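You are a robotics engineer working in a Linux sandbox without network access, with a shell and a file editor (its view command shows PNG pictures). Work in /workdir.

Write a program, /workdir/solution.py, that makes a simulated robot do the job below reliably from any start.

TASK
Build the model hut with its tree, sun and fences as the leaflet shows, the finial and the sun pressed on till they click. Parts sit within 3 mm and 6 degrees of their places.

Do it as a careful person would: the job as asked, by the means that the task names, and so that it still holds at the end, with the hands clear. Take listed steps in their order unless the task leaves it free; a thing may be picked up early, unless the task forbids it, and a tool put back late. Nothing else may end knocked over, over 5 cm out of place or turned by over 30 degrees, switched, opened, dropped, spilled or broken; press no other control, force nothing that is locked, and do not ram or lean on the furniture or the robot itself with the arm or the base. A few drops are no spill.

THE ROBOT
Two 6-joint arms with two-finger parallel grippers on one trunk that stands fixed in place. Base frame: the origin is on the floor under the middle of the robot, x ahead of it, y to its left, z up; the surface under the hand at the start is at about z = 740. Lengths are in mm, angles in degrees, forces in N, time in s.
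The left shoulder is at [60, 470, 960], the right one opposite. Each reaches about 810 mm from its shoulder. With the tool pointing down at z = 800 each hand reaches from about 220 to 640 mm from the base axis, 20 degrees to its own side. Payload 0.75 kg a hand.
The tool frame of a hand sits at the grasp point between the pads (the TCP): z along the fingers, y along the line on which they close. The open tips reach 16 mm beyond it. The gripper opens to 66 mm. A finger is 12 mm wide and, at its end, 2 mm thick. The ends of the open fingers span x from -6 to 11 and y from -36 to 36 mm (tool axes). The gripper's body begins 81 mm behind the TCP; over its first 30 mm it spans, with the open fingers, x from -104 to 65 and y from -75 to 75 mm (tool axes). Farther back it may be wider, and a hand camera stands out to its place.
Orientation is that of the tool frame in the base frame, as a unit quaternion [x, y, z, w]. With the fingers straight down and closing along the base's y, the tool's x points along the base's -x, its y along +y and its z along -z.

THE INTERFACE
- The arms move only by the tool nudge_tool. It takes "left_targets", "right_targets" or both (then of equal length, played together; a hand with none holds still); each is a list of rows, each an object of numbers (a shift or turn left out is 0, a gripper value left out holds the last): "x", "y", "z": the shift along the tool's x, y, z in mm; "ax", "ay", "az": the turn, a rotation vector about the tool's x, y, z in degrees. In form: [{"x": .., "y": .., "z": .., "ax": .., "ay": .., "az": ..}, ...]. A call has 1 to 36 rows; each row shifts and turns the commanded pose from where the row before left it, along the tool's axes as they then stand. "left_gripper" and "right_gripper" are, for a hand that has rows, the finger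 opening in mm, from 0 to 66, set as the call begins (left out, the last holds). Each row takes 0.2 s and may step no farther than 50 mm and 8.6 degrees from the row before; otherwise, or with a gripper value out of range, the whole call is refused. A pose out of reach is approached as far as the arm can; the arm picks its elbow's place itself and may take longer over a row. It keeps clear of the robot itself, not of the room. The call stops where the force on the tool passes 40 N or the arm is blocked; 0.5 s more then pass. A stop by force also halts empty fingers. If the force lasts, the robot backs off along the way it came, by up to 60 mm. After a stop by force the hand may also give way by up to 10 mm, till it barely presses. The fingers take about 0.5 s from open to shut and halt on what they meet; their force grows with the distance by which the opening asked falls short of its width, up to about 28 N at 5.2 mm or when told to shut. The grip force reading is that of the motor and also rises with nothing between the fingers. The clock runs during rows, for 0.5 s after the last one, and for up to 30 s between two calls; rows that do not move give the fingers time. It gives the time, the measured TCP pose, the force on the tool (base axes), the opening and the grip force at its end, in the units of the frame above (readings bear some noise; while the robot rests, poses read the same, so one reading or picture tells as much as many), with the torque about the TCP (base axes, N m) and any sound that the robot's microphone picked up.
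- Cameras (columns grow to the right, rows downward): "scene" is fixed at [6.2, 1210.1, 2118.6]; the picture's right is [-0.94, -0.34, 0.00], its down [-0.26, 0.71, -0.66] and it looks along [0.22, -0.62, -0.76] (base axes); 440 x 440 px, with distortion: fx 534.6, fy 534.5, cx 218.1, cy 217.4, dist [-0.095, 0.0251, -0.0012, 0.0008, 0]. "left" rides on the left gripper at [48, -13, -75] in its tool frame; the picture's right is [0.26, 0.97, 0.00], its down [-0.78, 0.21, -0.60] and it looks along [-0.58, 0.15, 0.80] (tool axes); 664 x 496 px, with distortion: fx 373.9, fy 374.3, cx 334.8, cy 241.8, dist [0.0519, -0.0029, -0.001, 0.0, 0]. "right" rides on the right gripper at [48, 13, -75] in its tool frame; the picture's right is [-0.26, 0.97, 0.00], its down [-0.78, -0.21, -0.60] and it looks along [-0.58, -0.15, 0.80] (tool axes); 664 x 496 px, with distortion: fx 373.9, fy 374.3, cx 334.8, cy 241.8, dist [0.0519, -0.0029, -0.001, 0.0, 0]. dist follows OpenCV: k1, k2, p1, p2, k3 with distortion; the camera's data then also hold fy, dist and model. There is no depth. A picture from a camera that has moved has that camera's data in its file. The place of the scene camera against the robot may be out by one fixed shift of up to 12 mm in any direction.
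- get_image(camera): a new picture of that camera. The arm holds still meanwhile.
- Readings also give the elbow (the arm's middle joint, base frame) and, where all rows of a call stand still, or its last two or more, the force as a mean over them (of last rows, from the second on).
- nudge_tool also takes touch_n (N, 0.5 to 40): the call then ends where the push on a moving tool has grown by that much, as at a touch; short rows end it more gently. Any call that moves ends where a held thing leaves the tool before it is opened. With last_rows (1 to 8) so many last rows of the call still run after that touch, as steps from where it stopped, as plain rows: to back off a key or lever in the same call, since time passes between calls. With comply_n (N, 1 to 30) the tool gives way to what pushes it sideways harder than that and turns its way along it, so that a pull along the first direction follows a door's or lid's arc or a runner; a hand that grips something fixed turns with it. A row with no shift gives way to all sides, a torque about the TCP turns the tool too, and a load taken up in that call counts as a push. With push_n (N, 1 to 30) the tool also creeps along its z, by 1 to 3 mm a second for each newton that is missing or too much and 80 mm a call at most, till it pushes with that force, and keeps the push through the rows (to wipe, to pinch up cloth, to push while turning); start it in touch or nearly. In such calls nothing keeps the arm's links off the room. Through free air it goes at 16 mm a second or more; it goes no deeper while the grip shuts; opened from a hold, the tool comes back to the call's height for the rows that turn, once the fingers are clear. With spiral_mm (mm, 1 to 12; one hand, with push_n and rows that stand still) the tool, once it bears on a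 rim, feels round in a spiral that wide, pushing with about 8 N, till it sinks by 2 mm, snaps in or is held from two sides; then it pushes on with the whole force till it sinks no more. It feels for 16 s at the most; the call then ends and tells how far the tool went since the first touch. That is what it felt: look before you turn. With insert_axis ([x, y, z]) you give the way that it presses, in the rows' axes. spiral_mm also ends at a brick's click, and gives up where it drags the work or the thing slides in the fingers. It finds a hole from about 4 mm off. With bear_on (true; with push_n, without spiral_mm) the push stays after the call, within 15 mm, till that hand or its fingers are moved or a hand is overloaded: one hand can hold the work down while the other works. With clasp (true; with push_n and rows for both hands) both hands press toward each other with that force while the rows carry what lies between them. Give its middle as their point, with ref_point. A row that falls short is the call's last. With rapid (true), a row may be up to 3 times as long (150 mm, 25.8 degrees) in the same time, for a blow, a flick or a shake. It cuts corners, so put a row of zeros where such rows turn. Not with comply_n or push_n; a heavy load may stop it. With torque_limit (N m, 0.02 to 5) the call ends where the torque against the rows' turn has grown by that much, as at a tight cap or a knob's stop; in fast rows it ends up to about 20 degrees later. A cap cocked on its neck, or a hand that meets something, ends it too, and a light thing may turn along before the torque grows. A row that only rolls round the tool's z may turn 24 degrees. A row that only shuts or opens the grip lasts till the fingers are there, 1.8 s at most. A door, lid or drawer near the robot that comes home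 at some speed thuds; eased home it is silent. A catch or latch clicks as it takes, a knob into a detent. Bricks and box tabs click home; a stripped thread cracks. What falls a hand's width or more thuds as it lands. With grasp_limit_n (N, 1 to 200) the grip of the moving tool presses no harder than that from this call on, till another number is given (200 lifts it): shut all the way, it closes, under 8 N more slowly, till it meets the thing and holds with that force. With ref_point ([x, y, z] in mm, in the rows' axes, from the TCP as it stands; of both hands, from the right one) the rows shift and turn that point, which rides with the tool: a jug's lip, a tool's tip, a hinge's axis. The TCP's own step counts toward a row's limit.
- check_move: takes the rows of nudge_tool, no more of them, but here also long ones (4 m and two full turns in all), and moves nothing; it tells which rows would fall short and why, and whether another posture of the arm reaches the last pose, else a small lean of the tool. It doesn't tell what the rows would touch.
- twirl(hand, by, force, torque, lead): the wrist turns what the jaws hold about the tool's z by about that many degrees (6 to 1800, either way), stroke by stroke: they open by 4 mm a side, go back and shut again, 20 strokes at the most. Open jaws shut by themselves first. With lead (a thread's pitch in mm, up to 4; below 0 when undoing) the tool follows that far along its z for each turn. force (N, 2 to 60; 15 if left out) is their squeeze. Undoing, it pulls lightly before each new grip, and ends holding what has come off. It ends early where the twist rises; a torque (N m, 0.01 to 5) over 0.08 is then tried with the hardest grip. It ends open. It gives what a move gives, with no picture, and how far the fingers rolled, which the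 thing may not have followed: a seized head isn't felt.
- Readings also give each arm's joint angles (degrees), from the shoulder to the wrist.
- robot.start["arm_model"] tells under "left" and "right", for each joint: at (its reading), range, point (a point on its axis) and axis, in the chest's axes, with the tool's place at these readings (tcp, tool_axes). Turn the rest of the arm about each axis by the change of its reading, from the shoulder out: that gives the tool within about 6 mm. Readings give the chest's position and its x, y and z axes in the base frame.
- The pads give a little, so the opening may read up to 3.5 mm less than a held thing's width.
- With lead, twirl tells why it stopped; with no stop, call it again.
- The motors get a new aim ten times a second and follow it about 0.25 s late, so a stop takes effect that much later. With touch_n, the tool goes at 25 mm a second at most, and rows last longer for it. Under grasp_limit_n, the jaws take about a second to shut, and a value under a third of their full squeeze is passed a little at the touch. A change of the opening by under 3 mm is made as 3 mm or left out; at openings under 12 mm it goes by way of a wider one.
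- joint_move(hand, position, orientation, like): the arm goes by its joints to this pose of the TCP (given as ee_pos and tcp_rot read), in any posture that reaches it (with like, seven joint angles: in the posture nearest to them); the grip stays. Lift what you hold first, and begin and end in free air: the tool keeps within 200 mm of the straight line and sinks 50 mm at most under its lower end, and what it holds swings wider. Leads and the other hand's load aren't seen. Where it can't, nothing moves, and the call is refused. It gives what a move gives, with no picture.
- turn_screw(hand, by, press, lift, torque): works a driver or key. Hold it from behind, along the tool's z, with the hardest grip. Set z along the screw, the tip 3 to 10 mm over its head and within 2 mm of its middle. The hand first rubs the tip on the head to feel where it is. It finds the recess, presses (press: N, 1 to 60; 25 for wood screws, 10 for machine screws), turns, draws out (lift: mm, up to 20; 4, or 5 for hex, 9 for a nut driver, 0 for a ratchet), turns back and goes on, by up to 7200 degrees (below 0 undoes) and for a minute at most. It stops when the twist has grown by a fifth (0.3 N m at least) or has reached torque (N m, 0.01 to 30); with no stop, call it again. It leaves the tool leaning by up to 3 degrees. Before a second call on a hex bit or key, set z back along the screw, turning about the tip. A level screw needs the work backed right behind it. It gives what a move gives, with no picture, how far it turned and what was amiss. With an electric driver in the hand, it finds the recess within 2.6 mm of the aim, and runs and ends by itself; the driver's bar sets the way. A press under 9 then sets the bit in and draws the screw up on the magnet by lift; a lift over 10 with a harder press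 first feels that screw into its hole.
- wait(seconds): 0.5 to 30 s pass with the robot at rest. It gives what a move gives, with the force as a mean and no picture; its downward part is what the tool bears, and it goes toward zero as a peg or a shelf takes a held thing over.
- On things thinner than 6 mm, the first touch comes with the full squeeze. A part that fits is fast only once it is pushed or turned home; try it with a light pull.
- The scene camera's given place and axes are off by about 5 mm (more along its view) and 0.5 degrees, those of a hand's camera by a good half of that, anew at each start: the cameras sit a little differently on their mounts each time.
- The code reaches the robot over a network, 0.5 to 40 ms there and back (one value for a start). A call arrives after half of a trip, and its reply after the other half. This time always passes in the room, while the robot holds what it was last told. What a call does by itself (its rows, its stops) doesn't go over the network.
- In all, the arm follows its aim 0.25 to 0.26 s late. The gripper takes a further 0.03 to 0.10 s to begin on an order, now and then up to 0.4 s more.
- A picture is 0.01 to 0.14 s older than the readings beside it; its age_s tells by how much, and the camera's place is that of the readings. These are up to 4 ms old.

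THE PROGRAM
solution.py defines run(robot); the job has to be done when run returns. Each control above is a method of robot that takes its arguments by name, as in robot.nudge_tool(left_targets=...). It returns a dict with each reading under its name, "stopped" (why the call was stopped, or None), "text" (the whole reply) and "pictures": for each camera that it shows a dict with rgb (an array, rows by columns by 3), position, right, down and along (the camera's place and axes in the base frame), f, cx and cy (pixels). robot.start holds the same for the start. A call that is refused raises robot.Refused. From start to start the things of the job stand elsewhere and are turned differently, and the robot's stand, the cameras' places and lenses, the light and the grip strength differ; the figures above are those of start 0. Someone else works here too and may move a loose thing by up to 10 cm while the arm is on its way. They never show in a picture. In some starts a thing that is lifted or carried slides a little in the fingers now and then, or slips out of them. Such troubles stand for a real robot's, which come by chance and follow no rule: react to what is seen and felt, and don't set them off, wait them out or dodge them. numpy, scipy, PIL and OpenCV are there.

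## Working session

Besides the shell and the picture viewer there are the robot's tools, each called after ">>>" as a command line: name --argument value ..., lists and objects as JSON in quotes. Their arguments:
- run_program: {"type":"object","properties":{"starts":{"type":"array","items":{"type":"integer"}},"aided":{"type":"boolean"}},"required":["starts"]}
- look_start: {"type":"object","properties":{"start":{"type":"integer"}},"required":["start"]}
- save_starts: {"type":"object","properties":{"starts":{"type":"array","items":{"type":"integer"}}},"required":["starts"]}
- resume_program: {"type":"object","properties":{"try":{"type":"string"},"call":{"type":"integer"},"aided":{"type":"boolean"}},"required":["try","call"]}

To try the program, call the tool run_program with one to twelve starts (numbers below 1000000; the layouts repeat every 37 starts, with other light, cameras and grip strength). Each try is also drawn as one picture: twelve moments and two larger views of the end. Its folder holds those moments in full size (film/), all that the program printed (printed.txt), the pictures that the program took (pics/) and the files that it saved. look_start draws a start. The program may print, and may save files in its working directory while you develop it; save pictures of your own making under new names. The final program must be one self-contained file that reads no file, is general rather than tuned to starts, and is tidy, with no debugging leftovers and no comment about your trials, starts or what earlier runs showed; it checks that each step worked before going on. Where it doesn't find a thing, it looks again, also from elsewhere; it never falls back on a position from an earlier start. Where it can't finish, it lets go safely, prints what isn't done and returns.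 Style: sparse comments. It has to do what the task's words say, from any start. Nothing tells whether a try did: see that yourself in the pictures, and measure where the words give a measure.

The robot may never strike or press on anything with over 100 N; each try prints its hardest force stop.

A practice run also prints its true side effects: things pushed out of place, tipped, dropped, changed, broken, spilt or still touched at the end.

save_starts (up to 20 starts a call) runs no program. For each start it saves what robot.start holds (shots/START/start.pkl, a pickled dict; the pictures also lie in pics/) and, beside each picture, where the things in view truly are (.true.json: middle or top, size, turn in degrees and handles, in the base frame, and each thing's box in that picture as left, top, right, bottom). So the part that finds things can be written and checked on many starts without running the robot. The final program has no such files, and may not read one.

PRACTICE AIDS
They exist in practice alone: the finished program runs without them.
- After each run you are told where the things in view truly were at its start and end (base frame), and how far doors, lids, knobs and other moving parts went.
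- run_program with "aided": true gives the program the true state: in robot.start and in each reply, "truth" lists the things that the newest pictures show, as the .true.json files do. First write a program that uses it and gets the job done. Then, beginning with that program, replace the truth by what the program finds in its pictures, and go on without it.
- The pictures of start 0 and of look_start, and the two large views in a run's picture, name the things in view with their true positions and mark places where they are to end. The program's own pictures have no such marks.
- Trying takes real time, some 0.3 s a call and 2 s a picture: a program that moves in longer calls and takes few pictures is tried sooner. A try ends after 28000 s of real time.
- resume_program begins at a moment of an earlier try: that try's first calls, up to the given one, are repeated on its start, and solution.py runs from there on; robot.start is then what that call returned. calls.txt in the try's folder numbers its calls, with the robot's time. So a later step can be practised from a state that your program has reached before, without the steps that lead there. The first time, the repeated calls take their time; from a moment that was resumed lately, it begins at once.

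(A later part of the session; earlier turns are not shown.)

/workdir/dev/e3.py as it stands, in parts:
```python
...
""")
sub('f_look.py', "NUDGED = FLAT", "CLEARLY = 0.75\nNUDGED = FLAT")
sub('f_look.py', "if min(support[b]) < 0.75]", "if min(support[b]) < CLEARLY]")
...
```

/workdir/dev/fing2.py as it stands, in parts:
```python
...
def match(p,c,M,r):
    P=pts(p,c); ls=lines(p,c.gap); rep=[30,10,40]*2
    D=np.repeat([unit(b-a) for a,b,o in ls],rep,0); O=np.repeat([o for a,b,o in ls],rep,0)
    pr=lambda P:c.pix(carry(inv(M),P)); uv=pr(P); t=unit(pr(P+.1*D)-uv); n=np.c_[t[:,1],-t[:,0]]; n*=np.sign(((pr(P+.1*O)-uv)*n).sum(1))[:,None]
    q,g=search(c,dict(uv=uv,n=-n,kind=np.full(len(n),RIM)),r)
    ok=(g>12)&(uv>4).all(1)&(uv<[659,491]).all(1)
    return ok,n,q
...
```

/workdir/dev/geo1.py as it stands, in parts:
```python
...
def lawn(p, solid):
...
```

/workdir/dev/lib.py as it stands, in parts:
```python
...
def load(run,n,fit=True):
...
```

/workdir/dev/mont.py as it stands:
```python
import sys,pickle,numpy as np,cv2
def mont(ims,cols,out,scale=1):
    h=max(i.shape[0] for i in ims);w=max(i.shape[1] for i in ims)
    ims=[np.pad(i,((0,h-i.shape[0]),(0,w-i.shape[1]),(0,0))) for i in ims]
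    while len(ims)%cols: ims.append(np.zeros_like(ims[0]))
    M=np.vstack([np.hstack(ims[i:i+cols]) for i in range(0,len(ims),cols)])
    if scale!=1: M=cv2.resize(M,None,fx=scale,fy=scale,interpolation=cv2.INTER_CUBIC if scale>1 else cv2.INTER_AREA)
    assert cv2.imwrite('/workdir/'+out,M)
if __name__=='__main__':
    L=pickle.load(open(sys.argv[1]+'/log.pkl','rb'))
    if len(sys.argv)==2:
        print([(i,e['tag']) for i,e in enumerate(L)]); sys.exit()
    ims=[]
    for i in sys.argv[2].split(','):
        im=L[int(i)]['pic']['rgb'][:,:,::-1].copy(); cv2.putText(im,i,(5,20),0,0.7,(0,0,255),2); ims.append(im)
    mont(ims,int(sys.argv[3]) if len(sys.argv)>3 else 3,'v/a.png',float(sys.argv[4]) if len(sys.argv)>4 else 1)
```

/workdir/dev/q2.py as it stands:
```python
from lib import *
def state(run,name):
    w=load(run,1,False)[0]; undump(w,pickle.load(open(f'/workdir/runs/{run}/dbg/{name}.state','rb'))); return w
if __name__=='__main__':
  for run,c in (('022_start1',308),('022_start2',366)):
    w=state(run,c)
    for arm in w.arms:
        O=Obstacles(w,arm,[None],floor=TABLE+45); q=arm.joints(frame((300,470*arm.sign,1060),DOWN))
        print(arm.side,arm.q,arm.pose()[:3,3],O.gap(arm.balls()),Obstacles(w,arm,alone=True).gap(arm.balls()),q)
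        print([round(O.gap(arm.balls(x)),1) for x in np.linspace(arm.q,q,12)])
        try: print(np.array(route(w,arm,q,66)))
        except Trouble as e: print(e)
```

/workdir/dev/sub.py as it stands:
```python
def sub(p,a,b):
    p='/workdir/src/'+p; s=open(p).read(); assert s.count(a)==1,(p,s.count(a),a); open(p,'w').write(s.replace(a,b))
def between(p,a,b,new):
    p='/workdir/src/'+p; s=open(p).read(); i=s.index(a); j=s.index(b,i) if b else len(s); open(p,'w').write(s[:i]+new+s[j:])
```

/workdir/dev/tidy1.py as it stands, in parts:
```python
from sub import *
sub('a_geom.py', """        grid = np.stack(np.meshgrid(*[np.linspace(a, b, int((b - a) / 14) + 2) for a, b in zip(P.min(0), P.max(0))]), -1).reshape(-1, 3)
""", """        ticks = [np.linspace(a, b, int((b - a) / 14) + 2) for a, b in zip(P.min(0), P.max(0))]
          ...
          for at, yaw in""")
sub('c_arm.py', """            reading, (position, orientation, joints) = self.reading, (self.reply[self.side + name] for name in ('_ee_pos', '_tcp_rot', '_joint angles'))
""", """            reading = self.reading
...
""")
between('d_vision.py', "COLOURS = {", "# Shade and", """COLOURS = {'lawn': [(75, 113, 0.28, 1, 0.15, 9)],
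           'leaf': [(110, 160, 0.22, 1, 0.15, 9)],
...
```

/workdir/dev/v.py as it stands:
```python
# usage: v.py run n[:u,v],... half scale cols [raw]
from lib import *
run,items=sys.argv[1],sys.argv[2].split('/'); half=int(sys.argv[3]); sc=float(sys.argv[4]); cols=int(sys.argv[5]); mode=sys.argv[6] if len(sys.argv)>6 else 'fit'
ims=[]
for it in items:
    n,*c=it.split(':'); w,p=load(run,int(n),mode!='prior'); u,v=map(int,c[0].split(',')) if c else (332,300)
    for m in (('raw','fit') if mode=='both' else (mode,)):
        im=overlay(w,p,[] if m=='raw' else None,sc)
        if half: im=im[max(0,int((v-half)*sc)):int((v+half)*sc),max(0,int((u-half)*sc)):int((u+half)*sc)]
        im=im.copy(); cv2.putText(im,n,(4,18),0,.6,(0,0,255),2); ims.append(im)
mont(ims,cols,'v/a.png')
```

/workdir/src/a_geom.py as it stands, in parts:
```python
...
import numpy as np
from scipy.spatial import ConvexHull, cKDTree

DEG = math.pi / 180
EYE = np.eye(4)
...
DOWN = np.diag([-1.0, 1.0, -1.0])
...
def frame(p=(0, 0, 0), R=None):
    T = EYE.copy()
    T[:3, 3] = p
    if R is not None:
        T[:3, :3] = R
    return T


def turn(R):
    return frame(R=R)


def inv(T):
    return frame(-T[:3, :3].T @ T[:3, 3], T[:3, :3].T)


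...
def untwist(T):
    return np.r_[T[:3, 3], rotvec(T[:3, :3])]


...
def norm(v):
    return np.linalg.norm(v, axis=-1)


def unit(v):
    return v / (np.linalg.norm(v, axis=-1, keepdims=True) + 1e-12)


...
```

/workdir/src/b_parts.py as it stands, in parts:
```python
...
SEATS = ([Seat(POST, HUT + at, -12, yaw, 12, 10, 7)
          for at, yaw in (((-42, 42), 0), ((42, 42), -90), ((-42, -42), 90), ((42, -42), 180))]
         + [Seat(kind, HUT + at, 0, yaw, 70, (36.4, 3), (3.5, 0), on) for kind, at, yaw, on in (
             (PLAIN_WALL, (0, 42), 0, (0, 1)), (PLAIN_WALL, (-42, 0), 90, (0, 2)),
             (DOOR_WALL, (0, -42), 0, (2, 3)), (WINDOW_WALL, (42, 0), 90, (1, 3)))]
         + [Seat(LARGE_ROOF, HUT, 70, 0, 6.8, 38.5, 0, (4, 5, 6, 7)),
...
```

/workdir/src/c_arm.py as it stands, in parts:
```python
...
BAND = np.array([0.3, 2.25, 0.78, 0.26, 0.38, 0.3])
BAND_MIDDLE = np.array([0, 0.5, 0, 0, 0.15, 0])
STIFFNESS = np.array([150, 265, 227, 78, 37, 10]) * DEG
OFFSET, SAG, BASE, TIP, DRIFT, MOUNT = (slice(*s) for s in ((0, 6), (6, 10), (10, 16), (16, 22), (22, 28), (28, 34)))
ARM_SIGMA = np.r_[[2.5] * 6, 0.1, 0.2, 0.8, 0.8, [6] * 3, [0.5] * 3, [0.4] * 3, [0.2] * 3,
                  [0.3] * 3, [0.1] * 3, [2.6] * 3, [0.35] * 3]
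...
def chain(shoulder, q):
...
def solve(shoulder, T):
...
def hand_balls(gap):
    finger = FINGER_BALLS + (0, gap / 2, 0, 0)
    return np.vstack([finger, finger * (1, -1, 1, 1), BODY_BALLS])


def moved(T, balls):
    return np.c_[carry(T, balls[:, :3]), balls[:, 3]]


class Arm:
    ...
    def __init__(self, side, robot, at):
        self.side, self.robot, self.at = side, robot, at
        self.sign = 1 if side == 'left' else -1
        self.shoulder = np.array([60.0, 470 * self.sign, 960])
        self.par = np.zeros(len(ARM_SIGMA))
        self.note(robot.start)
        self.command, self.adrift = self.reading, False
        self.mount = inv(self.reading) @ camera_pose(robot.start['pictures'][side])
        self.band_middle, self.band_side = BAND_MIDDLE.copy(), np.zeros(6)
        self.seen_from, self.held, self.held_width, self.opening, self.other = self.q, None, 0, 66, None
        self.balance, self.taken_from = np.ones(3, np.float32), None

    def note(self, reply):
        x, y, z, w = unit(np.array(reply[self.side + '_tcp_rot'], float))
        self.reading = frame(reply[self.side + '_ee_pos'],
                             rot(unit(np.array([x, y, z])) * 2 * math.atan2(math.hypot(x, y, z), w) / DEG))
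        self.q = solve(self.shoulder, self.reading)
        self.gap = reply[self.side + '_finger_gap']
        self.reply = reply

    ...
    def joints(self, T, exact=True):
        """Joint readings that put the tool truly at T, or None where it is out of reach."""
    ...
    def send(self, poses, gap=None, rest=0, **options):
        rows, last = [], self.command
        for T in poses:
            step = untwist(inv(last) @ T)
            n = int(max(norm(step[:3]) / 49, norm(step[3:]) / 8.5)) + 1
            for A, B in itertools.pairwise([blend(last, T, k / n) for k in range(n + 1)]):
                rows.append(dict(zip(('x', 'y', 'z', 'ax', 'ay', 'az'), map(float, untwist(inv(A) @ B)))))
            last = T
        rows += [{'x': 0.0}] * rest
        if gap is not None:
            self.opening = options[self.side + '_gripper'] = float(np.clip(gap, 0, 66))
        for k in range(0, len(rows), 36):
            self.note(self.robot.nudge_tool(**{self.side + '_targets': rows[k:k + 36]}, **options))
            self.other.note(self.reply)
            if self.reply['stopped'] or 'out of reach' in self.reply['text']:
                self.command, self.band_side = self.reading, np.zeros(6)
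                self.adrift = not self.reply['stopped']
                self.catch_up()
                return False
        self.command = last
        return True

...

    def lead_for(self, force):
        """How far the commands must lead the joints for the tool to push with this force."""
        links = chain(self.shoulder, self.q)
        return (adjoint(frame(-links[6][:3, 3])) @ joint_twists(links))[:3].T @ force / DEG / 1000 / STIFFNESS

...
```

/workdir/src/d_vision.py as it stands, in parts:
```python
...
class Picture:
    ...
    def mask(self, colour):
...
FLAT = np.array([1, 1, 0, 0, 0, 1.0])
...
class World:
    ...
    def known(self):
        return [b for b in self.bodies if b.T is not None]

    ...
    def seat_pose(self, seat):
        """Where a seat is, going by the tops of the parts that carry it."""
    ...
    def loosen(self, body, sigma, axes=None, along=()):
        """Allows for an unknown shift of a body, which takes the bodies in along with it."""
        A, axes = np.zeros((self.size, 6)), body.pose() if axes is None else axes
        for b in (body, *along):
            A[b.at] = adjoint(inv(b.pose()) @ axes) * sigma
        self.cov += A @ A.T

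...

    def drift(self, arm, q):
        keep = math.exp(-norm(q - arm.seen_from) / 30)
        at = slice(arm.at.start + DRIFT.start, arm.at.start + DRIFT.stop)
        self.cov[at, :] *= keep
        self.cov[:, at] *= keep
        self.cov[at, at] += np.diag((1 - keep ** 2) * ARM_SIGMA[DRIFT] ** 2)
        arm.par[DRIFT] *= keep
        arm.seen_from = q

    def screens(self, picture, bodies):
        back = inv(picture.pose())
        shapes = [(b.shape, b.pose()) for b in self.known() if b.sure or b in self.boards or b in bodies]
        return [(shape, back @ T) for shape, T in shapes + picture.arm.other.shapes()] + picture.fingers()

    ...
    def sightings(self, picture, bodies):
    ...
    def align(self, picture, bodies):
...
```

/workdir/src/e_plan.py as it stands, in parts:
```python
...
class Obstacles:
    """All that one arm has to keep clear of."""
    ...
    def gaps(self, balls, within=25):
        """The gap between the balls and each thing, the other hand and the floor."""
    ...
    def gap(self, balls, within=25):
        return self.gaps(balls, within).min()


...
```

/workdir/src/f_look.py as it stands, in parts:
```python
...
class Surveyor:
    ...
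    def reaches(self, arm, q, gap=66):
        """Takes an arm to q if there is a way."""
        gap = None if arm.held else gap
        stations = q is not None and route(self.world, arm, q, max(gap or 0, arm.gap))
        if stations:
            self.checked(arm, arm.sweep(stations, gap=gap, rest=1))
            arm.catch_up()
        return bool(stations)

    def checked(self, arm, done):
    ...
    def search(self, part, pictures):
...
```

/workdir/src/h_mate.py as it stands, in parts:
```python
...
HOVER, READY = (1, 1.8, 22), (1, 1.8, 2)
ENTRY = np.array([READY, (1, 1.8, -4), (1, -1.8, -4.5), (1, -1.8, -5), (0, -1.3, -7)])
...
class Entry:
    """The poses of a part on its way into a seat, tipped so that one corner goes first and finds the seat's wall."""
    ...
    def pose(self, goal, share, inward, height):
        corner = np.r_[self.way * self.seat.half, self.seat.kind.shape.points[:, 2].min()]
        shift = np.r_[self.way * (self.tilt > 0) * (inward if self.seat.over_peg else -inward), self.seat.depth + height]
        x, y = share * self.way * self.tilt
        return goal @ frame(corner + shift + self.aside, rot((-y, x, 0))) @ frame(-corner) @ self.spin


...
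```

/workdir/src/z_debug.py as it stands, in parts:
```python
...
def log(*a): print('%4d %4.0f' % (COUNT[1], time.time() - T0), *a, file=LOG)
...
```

```bash
cd /workdir; awk '$1>=690 && $1<=800' runs/039_start45/log.txt | grep -v '   pic' | grep -v 'err.*F.*None' | cut -c1-170 | grep -vE '^ *[0-9]+ +[0-9]+     at' ; echo; awk '$1>=730 && $1<=750' runs/039_start57/log.txt | grep -v '   pic' | cut -c1-170; awk '$1>=712 && $1<=737' runs/039_start54/log.txt | grep -v '   pic' | cut -c1-170
```

```text
 693 1427 GAUGE sun 0.99 [ 1.01  0.46  0.58 -0.01  0.17 -0.  ] misfit 0.57 pic 177
 693 1427 LOCK True
 693 1427    CHECKPOINT seat17 call 693
 693 1427 TAKE fence left cost 1.5 lean 10 [-8.5  0.  30. ] 6 22 22 from [365.9 240.5 748. ] yaw 90 tilt 0.0 to [416.  20. 756.] pic 178
 702 1437  closed 4.8 25.9 [ 0.21  0.   -0.12  0.   -0.01  0.  ]
 704 1440  held 4.8 [ 0.66 -0.01 -1.33 -0.01  0.35 -0.06]
 708 1456  sight 0.93 hold [ -0.17   0.06 -36.69] rel [-1.07  1.93 31.02 11.72  1.5   0.74] seat [0. 0. 0.] pic 181
 719 1473  sight 0.84 hold [  0.91   0.   -36.21] rel [-3.3  -0.55  9.01  0.34  2.96 -0.03] seat [0. 0. 0.] pic 183
 719 1473  ENTER fen False [ 1. -1.] [ 2.5 12. ] [-3.3  -0.55  9.01  0.34  2.96 -0.03]
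 719 1473 TROUBLE no room for the hand | entries < mate < fill pic 183
 719 1473    CHECKPOINT trouble2 call 719
 720 1475 SURVEY 3 pic 184
 745 1528 PUT AWAY fence
 752 1540     lower True [ 1.16 -1.03  2.64] [-0.7, -1.0, 7.1]
 755 1543  set down
 755 1543    CHECKPOINT seat17 call 755
 755 1543 TAKE fence left cost 1.5 lean 10 [-8.5  0.  30. ] 6 22 22 from [518.6 449.  740. ] yaw -0 tilt 0.3 to [416.  20. 756.] pic 198
 761 1548  closed 4.8 25.8 [-0.16 -0.   -0.27 -0.   -0.14 -0.  ]
 763 1550  held 4.8 [ 0.11 -0.2  -1.4  -0.55 -0.98  0.13]
 767 1565  sight 0.89 hold [  1.11   0.39 -37.3 ] rel [ 0.41 -1.2  36.17 10.93  0.71  0.57] seat [0. 0. 0.] pic 201
 774 1579  sight 0.87 hold [  2.27   0.15 -36.73] rel [-2.29 -0.28  8.53  0.24  2.98 -0.21] seat [0. 0. 0.] pic 203
 774 1579  ENTER fen False [ 1. -1.] [ 2.5 12. ] [-2.29 -0.28  8.53  0.24  2.98 -0.21]
 778 1583  sight 0.93 hold [  2.7    0.43 -36.92] rel [-3.68  1.18 34.84  5.88  1.79  0.25] seat [0. 0. 0.] pic 205
 790 1606  sight 0.87 hold [  5.32  -0.05 -35.15] rel [-3.2  -0.27  7.51  0.67  6.4  -0.28] seat [0. 0. 0.] pic 207
 795 1617  sight 0.84 hold [  5.6   -0.2  -35.07] rel [ 1.02  0.23  8.99  0.89  0.96 -0.75] seat [0. 0. 0.] pic 209
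 795 1617  ENTER fen False [ 1. -1.] [1.25 6.  ] [ 1.02  0.23  8.99  0.89  0.96 -0.75]
 795 1617 TROUBLE no room for the hand | entries < mate < fill pic 209
 795 1617    CHECKPOINT trouble3 call 795
 797 1621 SURVEY 4 pic 210

 730 1668     lead [-0.16  2.27  1.34 -0.1  -0.21  0.  ] err [ 1.87 -0.85 -0.19] F [-8.38, 5.98, 14.89] [0.5, 1.3, 17.2] 12.5
 731 1671     lead [-0.22  2.8   1.78 -0.14  0.68  0.  ] err [-3.51  2.14 -0.52] F [9.84, -5.23, 18.33] [8.6, -5.7, 17.2] 12.5
 732 1673     lead [-0.21  3.26  1.89 -0.14 -0.56  0.  ] err [ 1.47 -0.35 -0.39] F [-9.2, 6.3, 20.86] [-8.2, 5.6, 21.9] 12.8
 733 1676     lead [-0.32  3.81  2.33 -0.21  0.28  0.  ] err [-4.    2.94 -0.91] F [4.9, -2.16, 24.33] [-0.3, 1.3, 21.6] 12.8
 734 1678     lead [-0.41  4.25  2.39 -0.27 -1.22  0.  ] err [ 0.98 -0.56 -0.48] F [-10.47, 7.75, 27.02] [-12.3, 8.4, 27.6] 12.8
 738 1683 GAUGE sun 1.00 [ 0.19  0.22 -0.19  0.61 -0.08  0.  ] misfit 0.20 pic 189
 738 1683 LOCK True
 738 1683    CHECKPOINT seat17 call 738
 738 1684 TAKE fence left cost 1.7 lean 0 [25.5  0.  35. ] 6 22 22 from [420.8 306.1 748. ] yaw 92 tilt 0.0 to [384.  26. 756.] pic 190
 746 1694  closed 4.8 25.1 [-0.47  0.    0.38  0.   -0.06 -0.  ]
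 748 1698  held 4.8 [-1.01  0.78  5.21 -7.24 10.59 -0.71]
 748 1698 TROUBLE no room for the hand | entries < mate < fill pic 191
 748 1698    CHECKPOINT trouble1 call 748
 748 1698 SURVEY 2 pic 192
 717 1379  closed 4.8 22.9 [ 0.42 -0.    0.12 -0.    0.    0.  ]
 719 1383  held 4.8 [ 0.01  0.25  0.03  0.26 -0.56  0.05]
 723 1404  sight 0.91 hold [  0.86   0.12 -37.38] rel [ 2.21  7.02 38.9  13.69  1.92  0.31] seat [0. 0. 0.] pic 179
 724 1405     at [-0.32  3.24 18.   12.48  2.3   0.2 ] err [1.43 1.65 1.04] F [0.4, -2.3, 3.4]
 725 1406     at [-3.19  1.32 16.76 11.85  2.82  0.13] err [-1.43 -0.28 -0.2 ] F [-1.0, 1.9, 2.1]
 726 1407     at [-1.54  2.21 14.63 12.18  2.48  0.09] err [0.21 0.62 0.67] F [0.0, -1.3, 3.0]
 727 1407     at [-1.76  2.14 14.33 12.18  2.48  0.09] err [0.   0.55 0.37] F [1.7, -2.3, 3.2]
 728 1414     at [ 3.13 -0.5   5.38  0.3  -0.52 -0.33] err [1.83 0.8  2.38] F [-5.8, 9.3, 7.5]
 729 1416     at [ 2.87 -0.05  3.49  0.03 -0.58 -0.03] err [ 2.87 -0.05  3.1 ] F [-0.1, -1.8, 8.5]
 731 1421  sight 0.77 hold [  4.46  -0.34 -35.58] rel [  6.43   0.06   5.59  -0.57 -10.68  -0.19] seat [0. 0. 0.] pic 181
 732 1429     at [-0.43 -0.84  6.73  0.13 -0.02  0.6 ] err [-1.83 -1.37  2.14] F [-10.2, 11.9, 12.2]
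 736 1440  sight 0.87 hold [  6.73  -0.33 -34.16] rel [ 2.32 -0.48  8.63  0.07 -4.82  0.49] seat [0. 0. 0.] pic 183
 736 1440  ENTER fen False [ 1. -1.] [ 2.5 12. ] [ 2.32 -0.48  8.63  0.07 -4.82  0.49]
 736 1440 TROUBLE no room for the hand | entries < mate < fill pic 183
 736 1440    CHECKPOINT trouble1 call 736
```

```bash
cd /workdir; cat > dev/fen.py <<'E'
import re,glob,collections
C=collections.Counter()
for run in sorted(glob.glob('/workdir/runs/0[23]*/log.txt')):
    if run.split('/')[-2][:3]<'026': continue
    take=None;k=0;last=[]
    for l in open(run):
        if 'TAKE' in l:
            m=re.search(r'TAKE (.*) (left|right) cost (\S+) lean (\d+) \[(.*?)\]',l); take=m.groups(); k=0
        elif ' ENTER ' in l:
            m=re.search(r'ENTER (\S+) (True|False) \[(.*?)\] \[(.*?)\]',l)
            if m[1]=='fen':
                g=' '.join(take[4].split())
                C[('fen',k==0,'grip '+g,'way '+' '.join(m[3].split()),'tilt '+' '.join(m[4].split())),m[2]]+=1
            C[(m[1],k==0),m[2]]+=1
            k+=1
for key in sorted({k for k,_ in C},key=str): print(key,C[key,'True'],'ok',C[key,'False'],'fail')
E
python dev/fen.py; awk '$1>=708 && $1<=719' runs/039_start45/log.txt | grep -v '   pic' | cut -c1-170;  awk '$1>=767 && $1<=774' runs/039_start45/log.txt | grep -v '   pic' | cut -c1-170
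```

```text
('dw', False) 5 ok 0 fail
('dw', True) 35 ok 5 fail
('fen', False) 23 ok 7 fail
('fen', False, 'grip -25.5 0. 35.', 'way -1. -1.', 'tilt 1.25 6.') 1 ok 1 fail
('fen', False, 'grip -25.5 0. 35.', 'way -1. -1.', 'tilt 2.5 12.') 1 ok 0 fail
('fen', False, 'grip -25.5 0. 35.', 'way -1. 1.', 'tilt 1.25 6.') 1 ok 0 fail
('fen', False, 'grip -25.5 0. 35.', 'way 1. -1.', 'tilt 1.25 6.') 1 ok 0 fail
('fen', False, 'grip -25.5 0. 35.', 'way 1. 1.', 'tilt 1.25 6.') 0 ok 2 fail
('fen', False, 'grip -8.5 0. 30.', 'way -1. -1.', 'tilt 1.25 6.') 1 ok 1 fail
('fen', False, 'grip -8.5 0. 30.', 'way -1. -1.', 'tilt 2.5 12.') 8 ok 0 fail
('fen', False, 'grip -8.5 0. 30.', 'way -1. 1.', 'tilt 2.5 12.') 1 ok 0 fail
('fen', False, 'grip -8.5 0. 30.', 'way 1. -1.', 'tilt 1.25 6.') 0 ok 2 fail
('fen', False, 'grip -8.5 0. 30.', 'way 1. -1.', 'tilt 2.5 12.') 4 ok 1 fail
('fen', False, 'grip 0. 0. 31.', 'way -1. -1.', 'tilt 2.5 12.') 1 ok 0 fail
('fen', False, 'grip 0. 0. 31.', 'way 1. -1.', 'tilt 1.25 6.') 1 ok 0 fail
('fen', False, 'grip 25.5 0. 35.', 'way -1. -1.', 'tilt 1.25 6.') 1 ok 0 fail
('fen', False, 'grip 25.5 0. 35.', 'way -1. -1.', 'tilt 2.5 12.') 1 ok 0 fail
('fen', False, 'grip 25.5 0. 35.', 'way 1. -1.', 'tilt 2.5 12.') 1 ok 0 fail
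('fen', True) 57 ok 27 fail
('fen', True, 'grip -25.5 0. 35.', 'way -1. -1.', 'tilt 2.5 12.') 1 ok 2 fail
('fen', True, 'grip -25.5 0. 35.', 'way -1. 1.', 'tilt 1.25 6.') 1 ok 0 fail
('fen', True, 'grip -25.5 0. 35.', 'way -1. 1.', 'tilt 2.5 12.') 1 ok 1 fail
('fen', True, 'grip -25.5 0. 35.', 'way 1. -1.', 'tilt 2.5 12.') 5 ok 1 fail
('fen', True, 'grip -8.5 0. 30.', 'way -1. -1.', 'tilt 2.5 12.') 3 ok 4 fail
('fen', True, 'grip -8.5 0. 30.', 'way -1. 1.', 'tilt 1.25 6.') 3 ok 0 fail
('fen', True, 'grip -8.5 0. 30.', 'way -1. 1.', 'tilt 2.5 12.') 1 ok 0 fail
('fen', True, 'grip -8.5 0. 30.', 'way 1. -1.', 'tilt 1.25 6.') 0 ok 1 fail
('fen', True, 'grip -8.5 0. 30.', 'way 1. -1.', 'tilt 2.5 12.') 13 ok 13 fail
('fen', True, 'grip 0. 0. 31.', 'way -1. -1.', 'tilt 1.25 6.') 1 ok 1 fail
('fen', True, 'grip 0. 0. 31.', 'way -1. -1.', 'tilt 2.5 12.') 1 ok 0 fail
('fen', True, 'grip 0. 0. 31.', 'way -1. 1.', 'tilt 2.5 12.') 0 ok 1 fail
('fen', True, 'grip 0. 0. 31.', 'way 1. -1.', 'tilt 2.5 12.') 3 ok 0 fail
('fen', True, 'grip 25.5 0. 35.', 'way -1. -1.', 'tilt 1.25 6.') 0 ok 1 fail
('fen', True, 'grip 25.5 0. 35.', 'way -1. -1.', 'tilt 2.5 12.') 16 ok 1 fail
('fen', True, 'grip 25.5 0. 35.', 'way 1. -1.', 'tilt 2.5 12.') 7 ok 1 fail
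('fen', True, 'grip 25.5 0. 35.', 'way 1. 1.', 'tilt 1.25 6.') 1 ok 0 fail
('fin', False) 5 ok 5 fail
('fin', True) 35 ok 5 fail
('lc', False) 1 ok 0 fail
('lc', True) 39 ok 1 fail
('lr', False) 1 ok 0 fail
('lr', True) 40 ok 1 fail
('mr', False) 2 ok 0 fail
('mr', True) 38 ok 2 fail
('pol', True) 40 ok 0 fail
('pos', False) 25 ok 6 fail
('pos', True) 143 ok 25 fail
('pw', False) 7 ok 30 fail
('pw', True) 76 ok 13 fail
('sc', False) 2 ok 0 fail
('sc', True) 38 ok 2 fail
('sr', False) 2 ok 0 fail
('sr', True) 38 ok 2 fail
('sun', False) 1 ok 73 fail
('sun', True) 38 ok 9 fail
('tru', True) 40 ok 0 fail
('ww', False) 2 ok 0 fail
('ww', True) 38 ok 2 fail
 708 1456  sight 0.93 hold [ -0.17   0.06 -36.69] rel [-1.07  1.93 31.02 11.72  1.5   0.74] seat [0. 0. 0.] pic 181
 709 1457     at [-0.17  1.22 17.09 11.79  2.05  0.05] err [ 1.59 -0.38  0.13] F [2.1, -1.4, 3.8]
 710 1457     at [-1.2   1.4  15.53 11.96  2.22  0.11] err [ 0.55 -0.19 -1.43] F [-8.4, 8.0, 1.4]
 711 1458     at [-1.59  0.81 15.03 11.87  2.3   0.12] err [ 0.17 -0.79  1.07] F [0.8, -1.2, 2.1]
 712 1458     at [-1.51  2.49 12.6  12.25  2.4  -0.08] err [ 0.25  0.9  -1.37] F [8.1, -8.8, -0.3]
 713 1459     at [-1.22  2.43 12.19 12.1   2.55  0.1 ] err [ 0.53  0.84 -1.77] F [13.5, -13.6, -2.9]
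 714 1460     at [-2.04  1.17 15.37 11.86  2.62  0.12] err [-0.28 -0.42  1.4 ] F [-12.9, 12.9, 0.5]
 715 1461     at [-2.04  1.17 15.27 11.86  2.62  0.12] err [-0.28 -0.42  1.3 ] F [-4.9, 4.7, 2.0]
 716 1467     at [-1.31 -0.63  8.88  0.27  0.51 -0.06] err [-2.61  0.67  5.88] F [6.1, -8.0, 3.1]
 717 1470     at [-1.4  -0.41  8.55  0.06  0.25  0.12] err [-1.4  -0.41  4.68] F [-0.7, 1.9, 8.2]
 719 1473  sight 0.84 hold [  0.91   0.   -36.21] rel [-3.3  -0.55  9.01  0.34  2.96 -0.03] seat [0. 0. 0.] pic 183
 719 1473  ENTER fen False [ 1. -1.] [ 2.5 12. ] [-3.3  -0.55  9.01  0.34  2.96 -0.03]
 719 1473 TROUBLE no room for the hand | entries < mate < fill pic 183
 719 1473    CHECKPOINT trouble2 call 719
 767 1565  sight 0.89 hold [  1.11   0.39 -37.3 ] rel [ 0.41 -1.2  36.17 10.93  0.71  0.57] seat [0. 0. 0.] pic 201
 768 1566     at [-1.    0.44 18.53 11.58  2.34  0.15] err [ 0.75 -1.16  1.56] F [2.6, -3.2, 3.4]
 769 1567     at [-1.3   1.78 16.72 12.15  2.46  0.09] err [ 0.46  0.19 -0.24] F [-12.3, 13.3, 0.0]
 770 1567     at [-1.37  1.47 14.42 12.15  2.46  0.09] err [ 0.39 -0.12  0.46] F [1.6, -1.4, 3.0]
 771 1574     at [-0.48 -0.23  8.75 -0.26  0.63 -0.09] err [-1.78  1.07  5.75] F [10.1, -10.8, 0.8]
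 772 1577     at [-0.38 -0.15  7.99 -0.24  0.14 -0.  ] err [-0.38 -0.15  4.25] F [3.0, -1.9, 7.5]
 774 1579  sight 0.87 hold [  2.27   0.15 -36.73] rel [-2.29 -0.28  8.53  0.24  2.98 -0.21] seat [0. 0. 0.] pic 203
 774 1579  ENTER fen False [ 1. -1.] [ 2.5 12. ] [-2.29 -0.28  8.53  0.24  2.98 -0.21]
```

```bash
cd /workdir/dev; cat > room.py <<'E'
from q2 import *
for run,c,k in (('039_start45',719,17),('039_start45',795,17),('039_start54',736,17),('039_start57',748,17)):
    w=state(run,c); arm=w.arms[0]; part=arm.held; seat=SEATS[k]; goal=w.seat_pose(seat)
    O=Obstacles(w,arm,[part],alone=True); things=[b for b in w.known() if b is not part]
    print(run,c,'hold',untwist(turn(DOWN)@part.T))
    for spin in seat.kind.spins:
        if (goal@spin@inv(part.T))[:3,0]@arm.pose()[:3,0]<0 and c!=748: continue
        for scale,b in ((1,45),(1,135),(1,225),(1,315),(0,45)):
            e=Entry(seat,spin,b,scale); out=[]
            for st in (HOVER,ENTRY[3],(0,0,3-seat.depth)):
                T=e.pose(goal,*st)@inv(part.T); B=moved(T,hand_balls(arm.gap)); g=O.gaps(B,8); i=g.argmin()
                j=np.argmin([O.gap(B[n:n+1],8) for n in range(len(B))])
                out.append('%5.1f %-10s %s %s'%(g.min(),things[i].kind.name if i<len(things) else i,hand_balls(arm.gap)[j].round(),arm.joints(T) is not None))
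            print(' ',scale,e.way,' | '.join(out))
E
python room.py
```

```text
039_start45 719 hold [  0.91   0.   -36.21  -0.05   7.23  -0.06]
  1 [1. 1.]   5.0 large roof [-15. -21. -37.   5.] True |  -7.8 medium roof [-13. -65. -92.  16.] True |   0.2 small roof [-13. -65. -92.  16.] True
  1 [-1.  1.]   3.3 large roof [-15. -21. -37.   5.] True | -18.3 medium roof [-13. -65. -92.  16.] True |   0.2 small roof [-13. -65. -92.  16.] True
  1 [-1. -1.]   8.0 lawn       [-0.  4. 15.  2.] True |   8.0 lawn       [-0.  4. 15.  2.] False |   0.2 small roof [-13. -65. -92.  16.] True
  1 [ 1. -1.]   8.0 lawn       [-0.  4. 15.  2.] True |   8.0 lawn       [-0.  4. 15.  2.] True |   0.2 small roof [-13. -65. -92.  16.] True
  0 [1. 1.]   8.0 lawn       [-0.  4. 15.  2.] True |   1.7 small roof [-13. -65. -92.  16.] True |   0.2 small roof [-13. -65. -92.  16.] True
039_start45 795 hold [  5.6   -0.2  -35.07  -0.28  -1.51   0.05]
  1 [1. 1.]  -2.0 small roof [-13. -65. -92.  16.] True | -20.0 medium roof [-13. -65. -92.  16.] True | -10.1 medium roof [-13. -65. -92.  16.] True
  1 [-1.  1.]  -6.4 small roof [-13. -65. -92.  16.] True | -23.8 medium roof [-13. -65. -92.  16.] True | -10.1 medium roof [-13. -65. -92.  16.] True
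  1 [-1. -1.]   8.0 lawn       [-0.  4. 15.  2.] False |   8.0 lawn       [-0.  4. 15.  2.] False | -10.1 medium roof [-13. -65. -92.  16.] True
  1 [ 1. -1.]   8.0 lawn       [-0.  4. 15.  2.] False |   8.0 lawn       [-0.  4. 15.  2.] False | -10.1 medium roof [-13. -65. -92.  16.] True
  0 [1. 1.]   8.0 lawn       [-0.  4. 15.  2.] True |  -8.7 medium roof [-13. -65. -92.  16.] True | -10.1 medium roof [-13. -65. -92.  16.] True
039_start54 736 hold [  6.73  -0.33 -34.16  -0.6   -5.84  -0.54]
  1 [1. 1.]  -2.8 large roof [ 21.  21. -37.   5.] True | -16.3 medium roof [ 13.  65. -92.  16.] True |  -6.3 medium roof [ 13.  65. -92.  16.] True
  1 [-1.  1.]  -4.1 large roof [ 21.  21. -37.   5.] True | -22.3 medium roof [ 13.  65. -92.  16.] True |  -6.3 medium roof [ 13.  65. -92.  16.] True
  1 [-1. -1.]   4.1 fence      [ 3. -4. 15.  2.] True |  -5.3 fence      [-2.  7.  3.  4.] True |  -6.3 medium roof [ 13.  65. -92.  16.] True
  1 [ 1. -1.]   4.2 fence      [ 3. -4. 15.  2.] True |  -5.0 fence      [7. 7. 3. 4.] True |  -6.3 medium roof [ 13.  65. -92.  16.] True
  0 [1. 1.]   3.2 fence      [ 3. -4. 15.  2.] True |  -5.0 medium roof [ 13.  65. -92.  16.] True |  -6.3 medium roof [ 13.  65. -92.  16.] True
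039_start57 748 hold [-34.24   5.32 -41.06   7.24  10.59   0.71]
  1 [1. 1.]  -1.4 small roof [ 54.  13. -84.  19.] False | -22.9 medium roof [ 54.  13. -84.  19.] False |  -8.6 medium roof [ 13.  65. -92.  16.] True
  1 [-1.  1.]  -5.1 small roof [ 54.  13. -84.  19.] True | -27.8 medium roof [ 54.  13. -84.  19.] True |  -8.6 medium roof [ 13.  65. -92.  16.] True
  1 [-1. -1.]   8.0 lawn       [-0.  4. 15.  2.] True |   8.0 lawn       [-0.  4. 15.  2.] True |  -8.6 medium roof [ 13.  65. -92.  16.] True
  1 [ 1. -1.]   8.0 lawn       [-0.  4. 15.  2.] True |   8.0 lawn       [-0.  4. 15.  2.] True |  -8.6 medium roof [ 13.  65. -92.  16.] True
  0 [1. 1.]   8.0 lawn       [-0.  4. 15.  2.] True |  -7.4 medium roof [ 13.  65. -92.  16.] True |  -8.6 medium roof [ 13.  65. -92.  16.] True
  1 [1. 1.]  -0.1 medium roof [-12. -18. -27.   5.] True | -11.7 large roof [-15. -21. -37.   5.] True |   4.4 large roof [-15. -21. -37.   5.] True
  1 [-1.  1.]  -2.6 medium roof [-12. -18. -27.   5.] True | -16.0 small roof [-13. -65. -92.  16.] True |   4.4 large roof [-15. -21. -37.   5.] True
  1 [-1. -1.]   8.0 lawn       [-0.  4. 15.  2.] True |   8.0 lawn       [-0.  4. 15.  2.] True |   4.4 large roof [-15. -21. -37.   5.] True
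  1 [ 1. -1.]   8.0 lawn       [-0.  4. 15.  2.] True |   8.0 lawn       [-0.  4. 15.  2.] True |   4.4 large roof [-15. -21. -37.   5.] True
  0 [1. 1.]   8.0 lawn       [-0.  4. 15.  2.] True |   4.8 large roof [-15. -21. -37.   5.] True |   4.4 large roof [-15. -21. -37.   5.] True
```

```bash
cd /workdir/dev; cp -r ../src ../src_bak_039; cat > e1.py <<'E'
from sub import *
# exact command
sub('a_geom.py',"from scipy.spatial import ConvexHull, cKDTree\n","from scipy.spatial import ConvexHull, cKDTree\nfrom scipy.spatial.transform import Rotation\n")
sub('c_arm.py',"BAND_MIDDLE = np.array([0, 0.5, 0, 0, 0.15, 0])","BAND_MIDDLE = np.array([0, 1.2, 0.38, 0, 0, 0])")
sub('c_arm.py',"self.command, self.adrift = self.reading, False","self.command, self.adrift = self.reading, True")
between('c_arm.py',"        x, y, z, w = unit(np.array(reply","        self.q = solve(self.shoulder, self.reading)",
"        self.reading = frame(reply[self.side + '_ee_pos'], Rotation.from_quat(reply[self.side + '_tcp_rot']).as_matrix())\n")
between('c_arm.py',"                self.command, self.band_side = self.reading, np.zeros(6)\n","    def lead_for",
'''                self.command, self.band_side, self.adrift = self.reading, np.zeros(6), True
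                if not self.reply['stopped']:
                    self.catch_up()
                return False
        self.command = last
        return True

    def catch_up(self):
        """At the start and after a stop the robot's own command is unknown; this sets one that keeps the arm where it is."""
        if self.adrift:
            T = chain(self.shoulder, self.q - BAND_MIDDLE)[6]
            with contextlib.suppress(self.robot.Refused):
                self.note(self.robot.joint_move(hand=self.side, position=T[:3, 3].tolist(), like=self.reply[self.side + '_joint angles'],
                                                orientation=Rotation.from_matrix(T[:3, :3]).as_quat().tolist()))
                self.command, self.band_middle, self.band_side, self.adrift = T, BAND_MIDDLE.copy(), np.zeros(6), False

''')
sub('f_look.py',"        if stations:\n            self.checked(arm, arm.sweep","        if stations:\n            arm.catch_up()\n            self.checked(arm, arm.sweep")
# fade
between('d_vision.py',"    def drift(self, arm, q):","    def screens(",
'''    def fade(self, arm, errors, keep):
        """Keeps only a share of what is known about some of an arm's errors."""
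        at = slice(arm.at.start + errors.start, arm.at.start + errors.stop)
        self.cov[at, :] *= keep
        self.cov[:, at] *= keep
        self.cov[at, at] += np.diag((1 - keep ** 2) * ARM_SIGMA[errors] ** 2)
        arm.par[errors] *= keep

    def drift(self, arm, q):
        self.fade(arm, DRIFT, math.exp(-norm(q - arm.seen_from) / 30))
        arm.seen_from = q

''')
sub('c_arm.py',"ARM_SIGMA = np.r_","LINKAGE = slice(0, MOUNT.start)\nARM_SIGMA = np.r_")
E
cat sub.py; PYTHONPATH=. python e1.py; grep -n "def note" -A8 ../src/c_arm.py
cat > reg.py <<'E'
from lib import *
import re
def regain(w,p,keep=0.9,sig=FLAT*(4,4,0,0,0,1.5)):
    w.fade(p.arm,LINKAGE,keep); w.loosen(w.lawn,sig); return w.align(p,[w.lawn]).get(w.lawn,0)
for run in sys.argv[1:]:
    best={}
    for l in open(f'/workdir/runs/{run}/log.txt'):
        m=re.match(r'\s*(\d+)\s+\d+\s+pic (\d+) ([lr]) law:(\d+)',l)
        if m: best[int(m[2])]=max(best.get(int(m[2]),0),int(m[4]))
    out=[]
    for n,s in best.items():
        if s<72 and n>11 and len(out)<25:
            w,p=load(run,n,False); w.drift(p.arm,p.q); P0=inv(w.lawn.pose())@p.pose(); c=[m.count for b,m,_ in w.sightings(p,[w.lawn])]
            r=regain(w,p); d=untwist(inv(P0)@inv(w.lawn.pose())@p.pose())
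            out.append('%d%s(%s) %d>%d'%(n,p.arm.side[0],c and c[0],s,100*r)+(' [%.1fmm %.1fdeg]'%(norm(d[:3]),norm(d[3:])) if r>0.72 else ''))
    print(run,'; '.join(out))
E
python reg.py 039_start46 039_start50 039_start66 039_start49 037_start69 037_start201 030_start26 039_start45
```

```text
def sub(p,a,b):
    p='/workdir/src/'+p; s=open(p).read(); assert s.count(a)==1,(p,s.count(a),a); open(p,'w').write(s.replace(a,b))
def between(p,a,b,new):
    p='/workdir/src/'+p; s=open(p).read(); i=s.index(a); j=s.index(b,i) if b else len(s); open(p,'w').write(s[:i]+new+s[j:])
123:    def note(self, reply):
124-        self.reading = frame(reply[self.side + '_ee_pos'], Rotation.from_quat(reply[self.side + '_tcp_rot']).as_matrix())
125-        self.q = solve(self.shoulder, self.reading)
126-        self.gap = reply[self.side + '_finger_gap']
127-        self.reply = reply
128-
129-    def base(self):
130-        return frame(self.shoulder) @ twist(self.par[BASE]) @ frame(-self.shoulder)
131-
039_start46 22r(400) 14>45; 24r(394) 15>49; 31r(462) 29>99 [18.8mm 5.4deg]; 33r(467) 32>56; 37r(364) 30>33; 39r(347) 24>33; 43r(340) 28>95 [15.9mm 2.1deg]; 45r(322) 31>62; 52r(81) 13>49; 54r(80) 9>48; 56r(82) 12>58; 58r(78) 12>54; 60r(79) 13>56; 62r(75) 17>46; 65l(29) 21>22; 66r(238) 45>98 [13.1mm 3.0deg]; 68r(247) 36>96 [9.9mm 3.1deg]; 70r(249) 30>96 [9.1mm 3.0deg]; 72r(241) 26>96 [8.9mm 3.0deg]; 74r(242) 28>96 [8.5mm 3.1deg]; 76r(243) 26>95 [8.5mm 3.1deg]; 78r(244) 28>96 [8.3mm 3.0deg]; 80r(243) 27>96 [8.0mm 2.9deg]; 82r(245) 25>97 [7.8mm 2.8deg]; 84r(244) 24>97 [7.5mm 2.7deg]
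039_start50 17l(21) 18>7; 58l(91) 48>46; 66l(95) 19>17; 91l(210) 52>43; 104l(166) 59>23; 106l(129) 52>13; 110l(103) 50>23; 112l(100) 47>23; 124r(16) 59>100 [0.6mm 0.1deg]; 126r(13) 70>100 [2.7mm 0.9deg]; 172l(128) 45>45; 173l(181) 50>6; 174l(222) 61>29; 175l(82) 30>27; 202l(122) 30>37; 203l(46) 25>13; 214l(126) 53>53; 215l(54) 29>38; 230l(227) 47>33
039_start66 17l(34) 57>20; 30l(116) 30>54; 65l(135) 29>11; 73r(57) 46>8; 87l(237) 66>22; 89l(249) 63>54; 91l(256) 64>21; 158l(179) 43>36; 211l(178) 69>97 [1.1mm 0.2deg]; 220l(120) 30>15; 270l(74) 48>94 [1.5mm 0.1deg]; 279l(121) 30>4; 329l(88) 44>96 [1.0mm 0.1deg]; 338l(123) 30>9; 388l(138) 61>98 [3.3mm 0.5deg]; 398l(123) 30>13; 448l(117) 56>98 [0.7mm 0.1deg]; 457l(114) 30>14
039_start49 61l(36) 3>2; 68l(11) 54>53; 69l(29) 4>44; 86l(114) 55>13; 88l(96) 32>14; 92l(99) 63>57; 94l(98) 63>57; 129l(153) 53>6; 131l(142) 65>7; 165l(61) 66>62; 167l(69) 64>72 [7.6mm 0.3deg]; 181l(65) 51>53
037_start69 57l(45) 10>12; 65l(28) 29>32; 84l(113) 55>26; 86l(87) 29>19; 88l(89) 29>20; 92l(89) 36>25; 94l(85) 29>22; 98l(81) 44>39; 100l(79) 36>36; 120l(170) 59>8; 122l(159) 59>8; 139l(140) 64>64; 140l(111) 71>72 [1.7mm 0.4deg]; 158l(59) 70>77 [1.6mm 0.1deg]; 174l(116) 49>50
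037_start201 14r(17) 61>84 [4.9mm 0.7deg]; 81l(76) 20>20; 89l(115) 58>58; 116l(122) 63>24; 118l(115) 60>22; 120l(116) 62>15; 122l(113) 60>25; 124l(111) 59>24; 126l(113) 61>20; 135l(86) 46>30; 137l(87) 42>33; 149r(113) 70>30; 151r(131) 64>37; 197l(123) 28>17; 198l(93) 33>29; 207l(131) 30>21; 208l(134) 64>61; 221l(247) 58>50
030_start26 13r(175) 53>14; 35l(178) 46>46; 58l(47) 53>43; 68l(90) 56>28; 95r(92) 68>18; 97r(94) 67>21; 106l(30) 47>44; 111r(134) 36>11; 112r(193) 33>20; 115r(104) 42>22; 117r(91) 40>34; 131r(67) 68>47; 196r(230) 68>33
039_start45 30l(129) 45>19; 77r(288) 60>17; 81r(261) 41>19; 83r(258) 41>21; 85r(263) 31>24; 144r(49) 44>45; 191r(40) 5>6; 284l(129) 65>65; 285l(126) 69>54; 286r(193) 50>15; 287r(148) 28>7; 288l(292) 51>44; 290l(276) 46>61; 292l(277) 53>56
```

```bash
cd /workdir; python dev/v.py 039_start45 77/81 0 1 2 fit; cp v/a.png v/b.png; python dev/v.py 039_start66 87/65 0 1 2 fit; python -c "
import cv2,numpy as np; cv2.imwrite('v/a.png',np.vstack([cv2.imread('v/b.png'),cv2.imread('v/a.png')]))"
```

```text
(no output)
```

View /workdir/v/a.png

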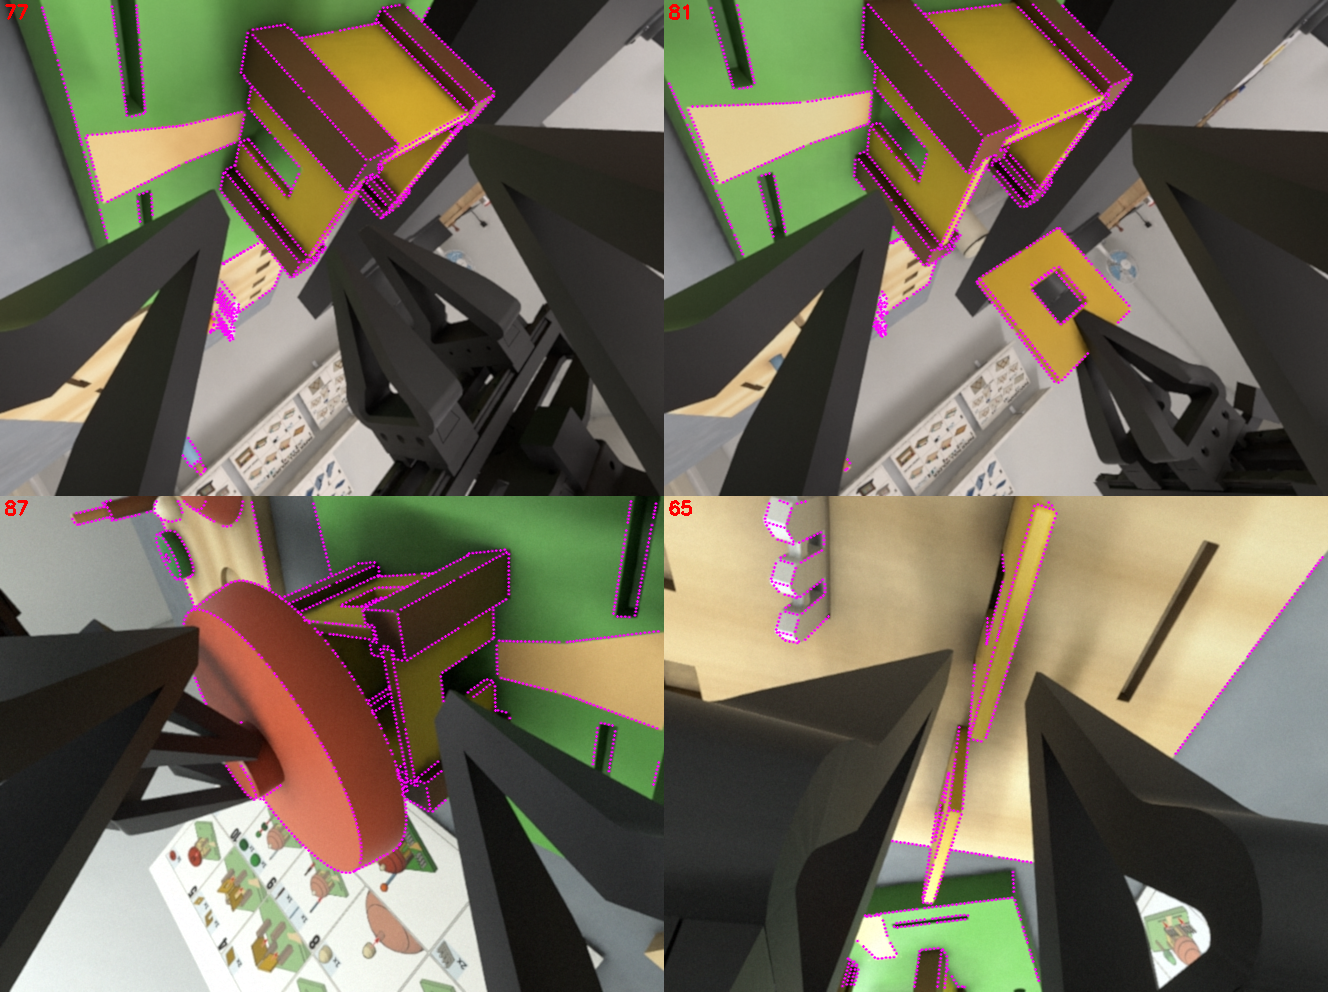

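```bash
cd /workdir/dev; grep -n "'lawn'\|'leaf'\|'green'" ../src/[a-s]_*.py | cut -c1-170; cat > hue.py <<'E'
from lib import *
for run,ns in (('039_start45',(2,8,30,77,81,286,288)),('039_start66',(2,8,30,65,87,91)),('039_start50',(2,8,58,91,104,173)),('030_start26',(2,8,13,35,112,196)),('037_start201',(2,8,116,197,221))):
    out=[]
    for n in ns:
        w,p=load(run,n); p.mask('lawn'); h=p.hsv; m=(h[...,0]>70)&(h[...,0]<165)&(h[...,1]>0.28)&(h[...,2]>0.15)
        out.append('%d%s %s s%.2f'%(n,p.arm.side[0],np.percentile(h[...,0][m],(10,50,90)).round().astype(int),np.median(h[...,1][m])))
    print(run,' | '.join(out))
E
python hue.py
```

```text
../src/b_parts.py:19:    shape = Shape('lawn').prism(rect(300, 200), -26, 0, bottom=False)
../src/b_parts.py:70:LAWN = Kind('lawn', lawn_shape(), 1, seen=0.72)
../src/b_parts.py:91:LARGE_CROWN = Kind('large crown', turned('leaf', [(0, 0), (19, 0), (26.4, 2), (27.8, 8), (27.8, 14), (26.7, 20.7),
../src/b_parts.py:94:SMALL_CROWN = Kind('small crown', turned('leaf', [(0, 0), (17, 0), (20, 1.7), (21, 4.5), (21, 13.5), (17.2, 21.7),
../src/d_vision.py:4:COLOURS = {'lawn': [(75, 113, 0.28, 1, 0.15, 9)],
../src/d_vision.py:5:           'leaf': [(110, 160, 0.22, 1, 0.15, 9)],
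../src/d_vision.py:6:           'green': [(70, 165, 0.15, 1, 0.08, 9)],
../src/d_vision.py:20:TINTED = {'brown': 'olive', 'white': 'pale', 'cream': 'ivory', 'leaf': 'green'}
../src/d_vision.py:461:            search = TABLE + 26, {'lawn': 2}, range(0, 180, 5), 0
../src/d_vision.py:463:            colours = {'wood': 2, 'yellow': 1.2, 'red': 1.2, 'leaf': 1.2, 'brown': 0.6}
../src/d_weigh.py:6:LOOK_ALIKES = [{'red', 'brown', 'orange', 'yellow'}, {'cream', 'white'}, {'leaf'}, {'blue'}]
039_start45 2l [103 104 104] s0.48 | 8r [102 103 103] s0.48 | 30l [ 81 100 101] s0.41 | 77r [ 91 100 101] s0.49 | 81r [ 87 100 101] s0.47 | 286r [ 86  96 101] s0.43 | 288l [ 77 100 102] s0.44
039_start66 2l [106 107 108] s0.47 | 8r [107 108 110] s0.47 | 30l [100 102 103] s0.40 | 65l [ 98 101 102] s0.44 | 87l [ 98 102 103] s0.48 | 91l [ 98 102 103] s0.48
039_start50 2l [103 104 105] s0.46 | 8r [103 104 105] s0.49 | 58l [ 99 101 102] s0.35 | 91l [ 96 100 101] s0.45 | 104l [ 96 102 104] s0.49 | 173l [ 97 101 114] s0.47
030_start26 2l [103 104 105] s0.48 | 8r [ 97 100 101] s0.51 | 13r [ 98 100 122] s0.48 | 35l [100 101 103] s0.43 | 112r [ 88 100 104] s0.50 | 196r [ 96 102 104] s0.52
037_start201 2l [107 108 109] s0.46 | 8r [102 103 104] s0.49 | 116l [ 95 101 102] s0.47 | 197l [ 91  99 101] s0.51 | 221l [ 94 101 103] s0.48
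```

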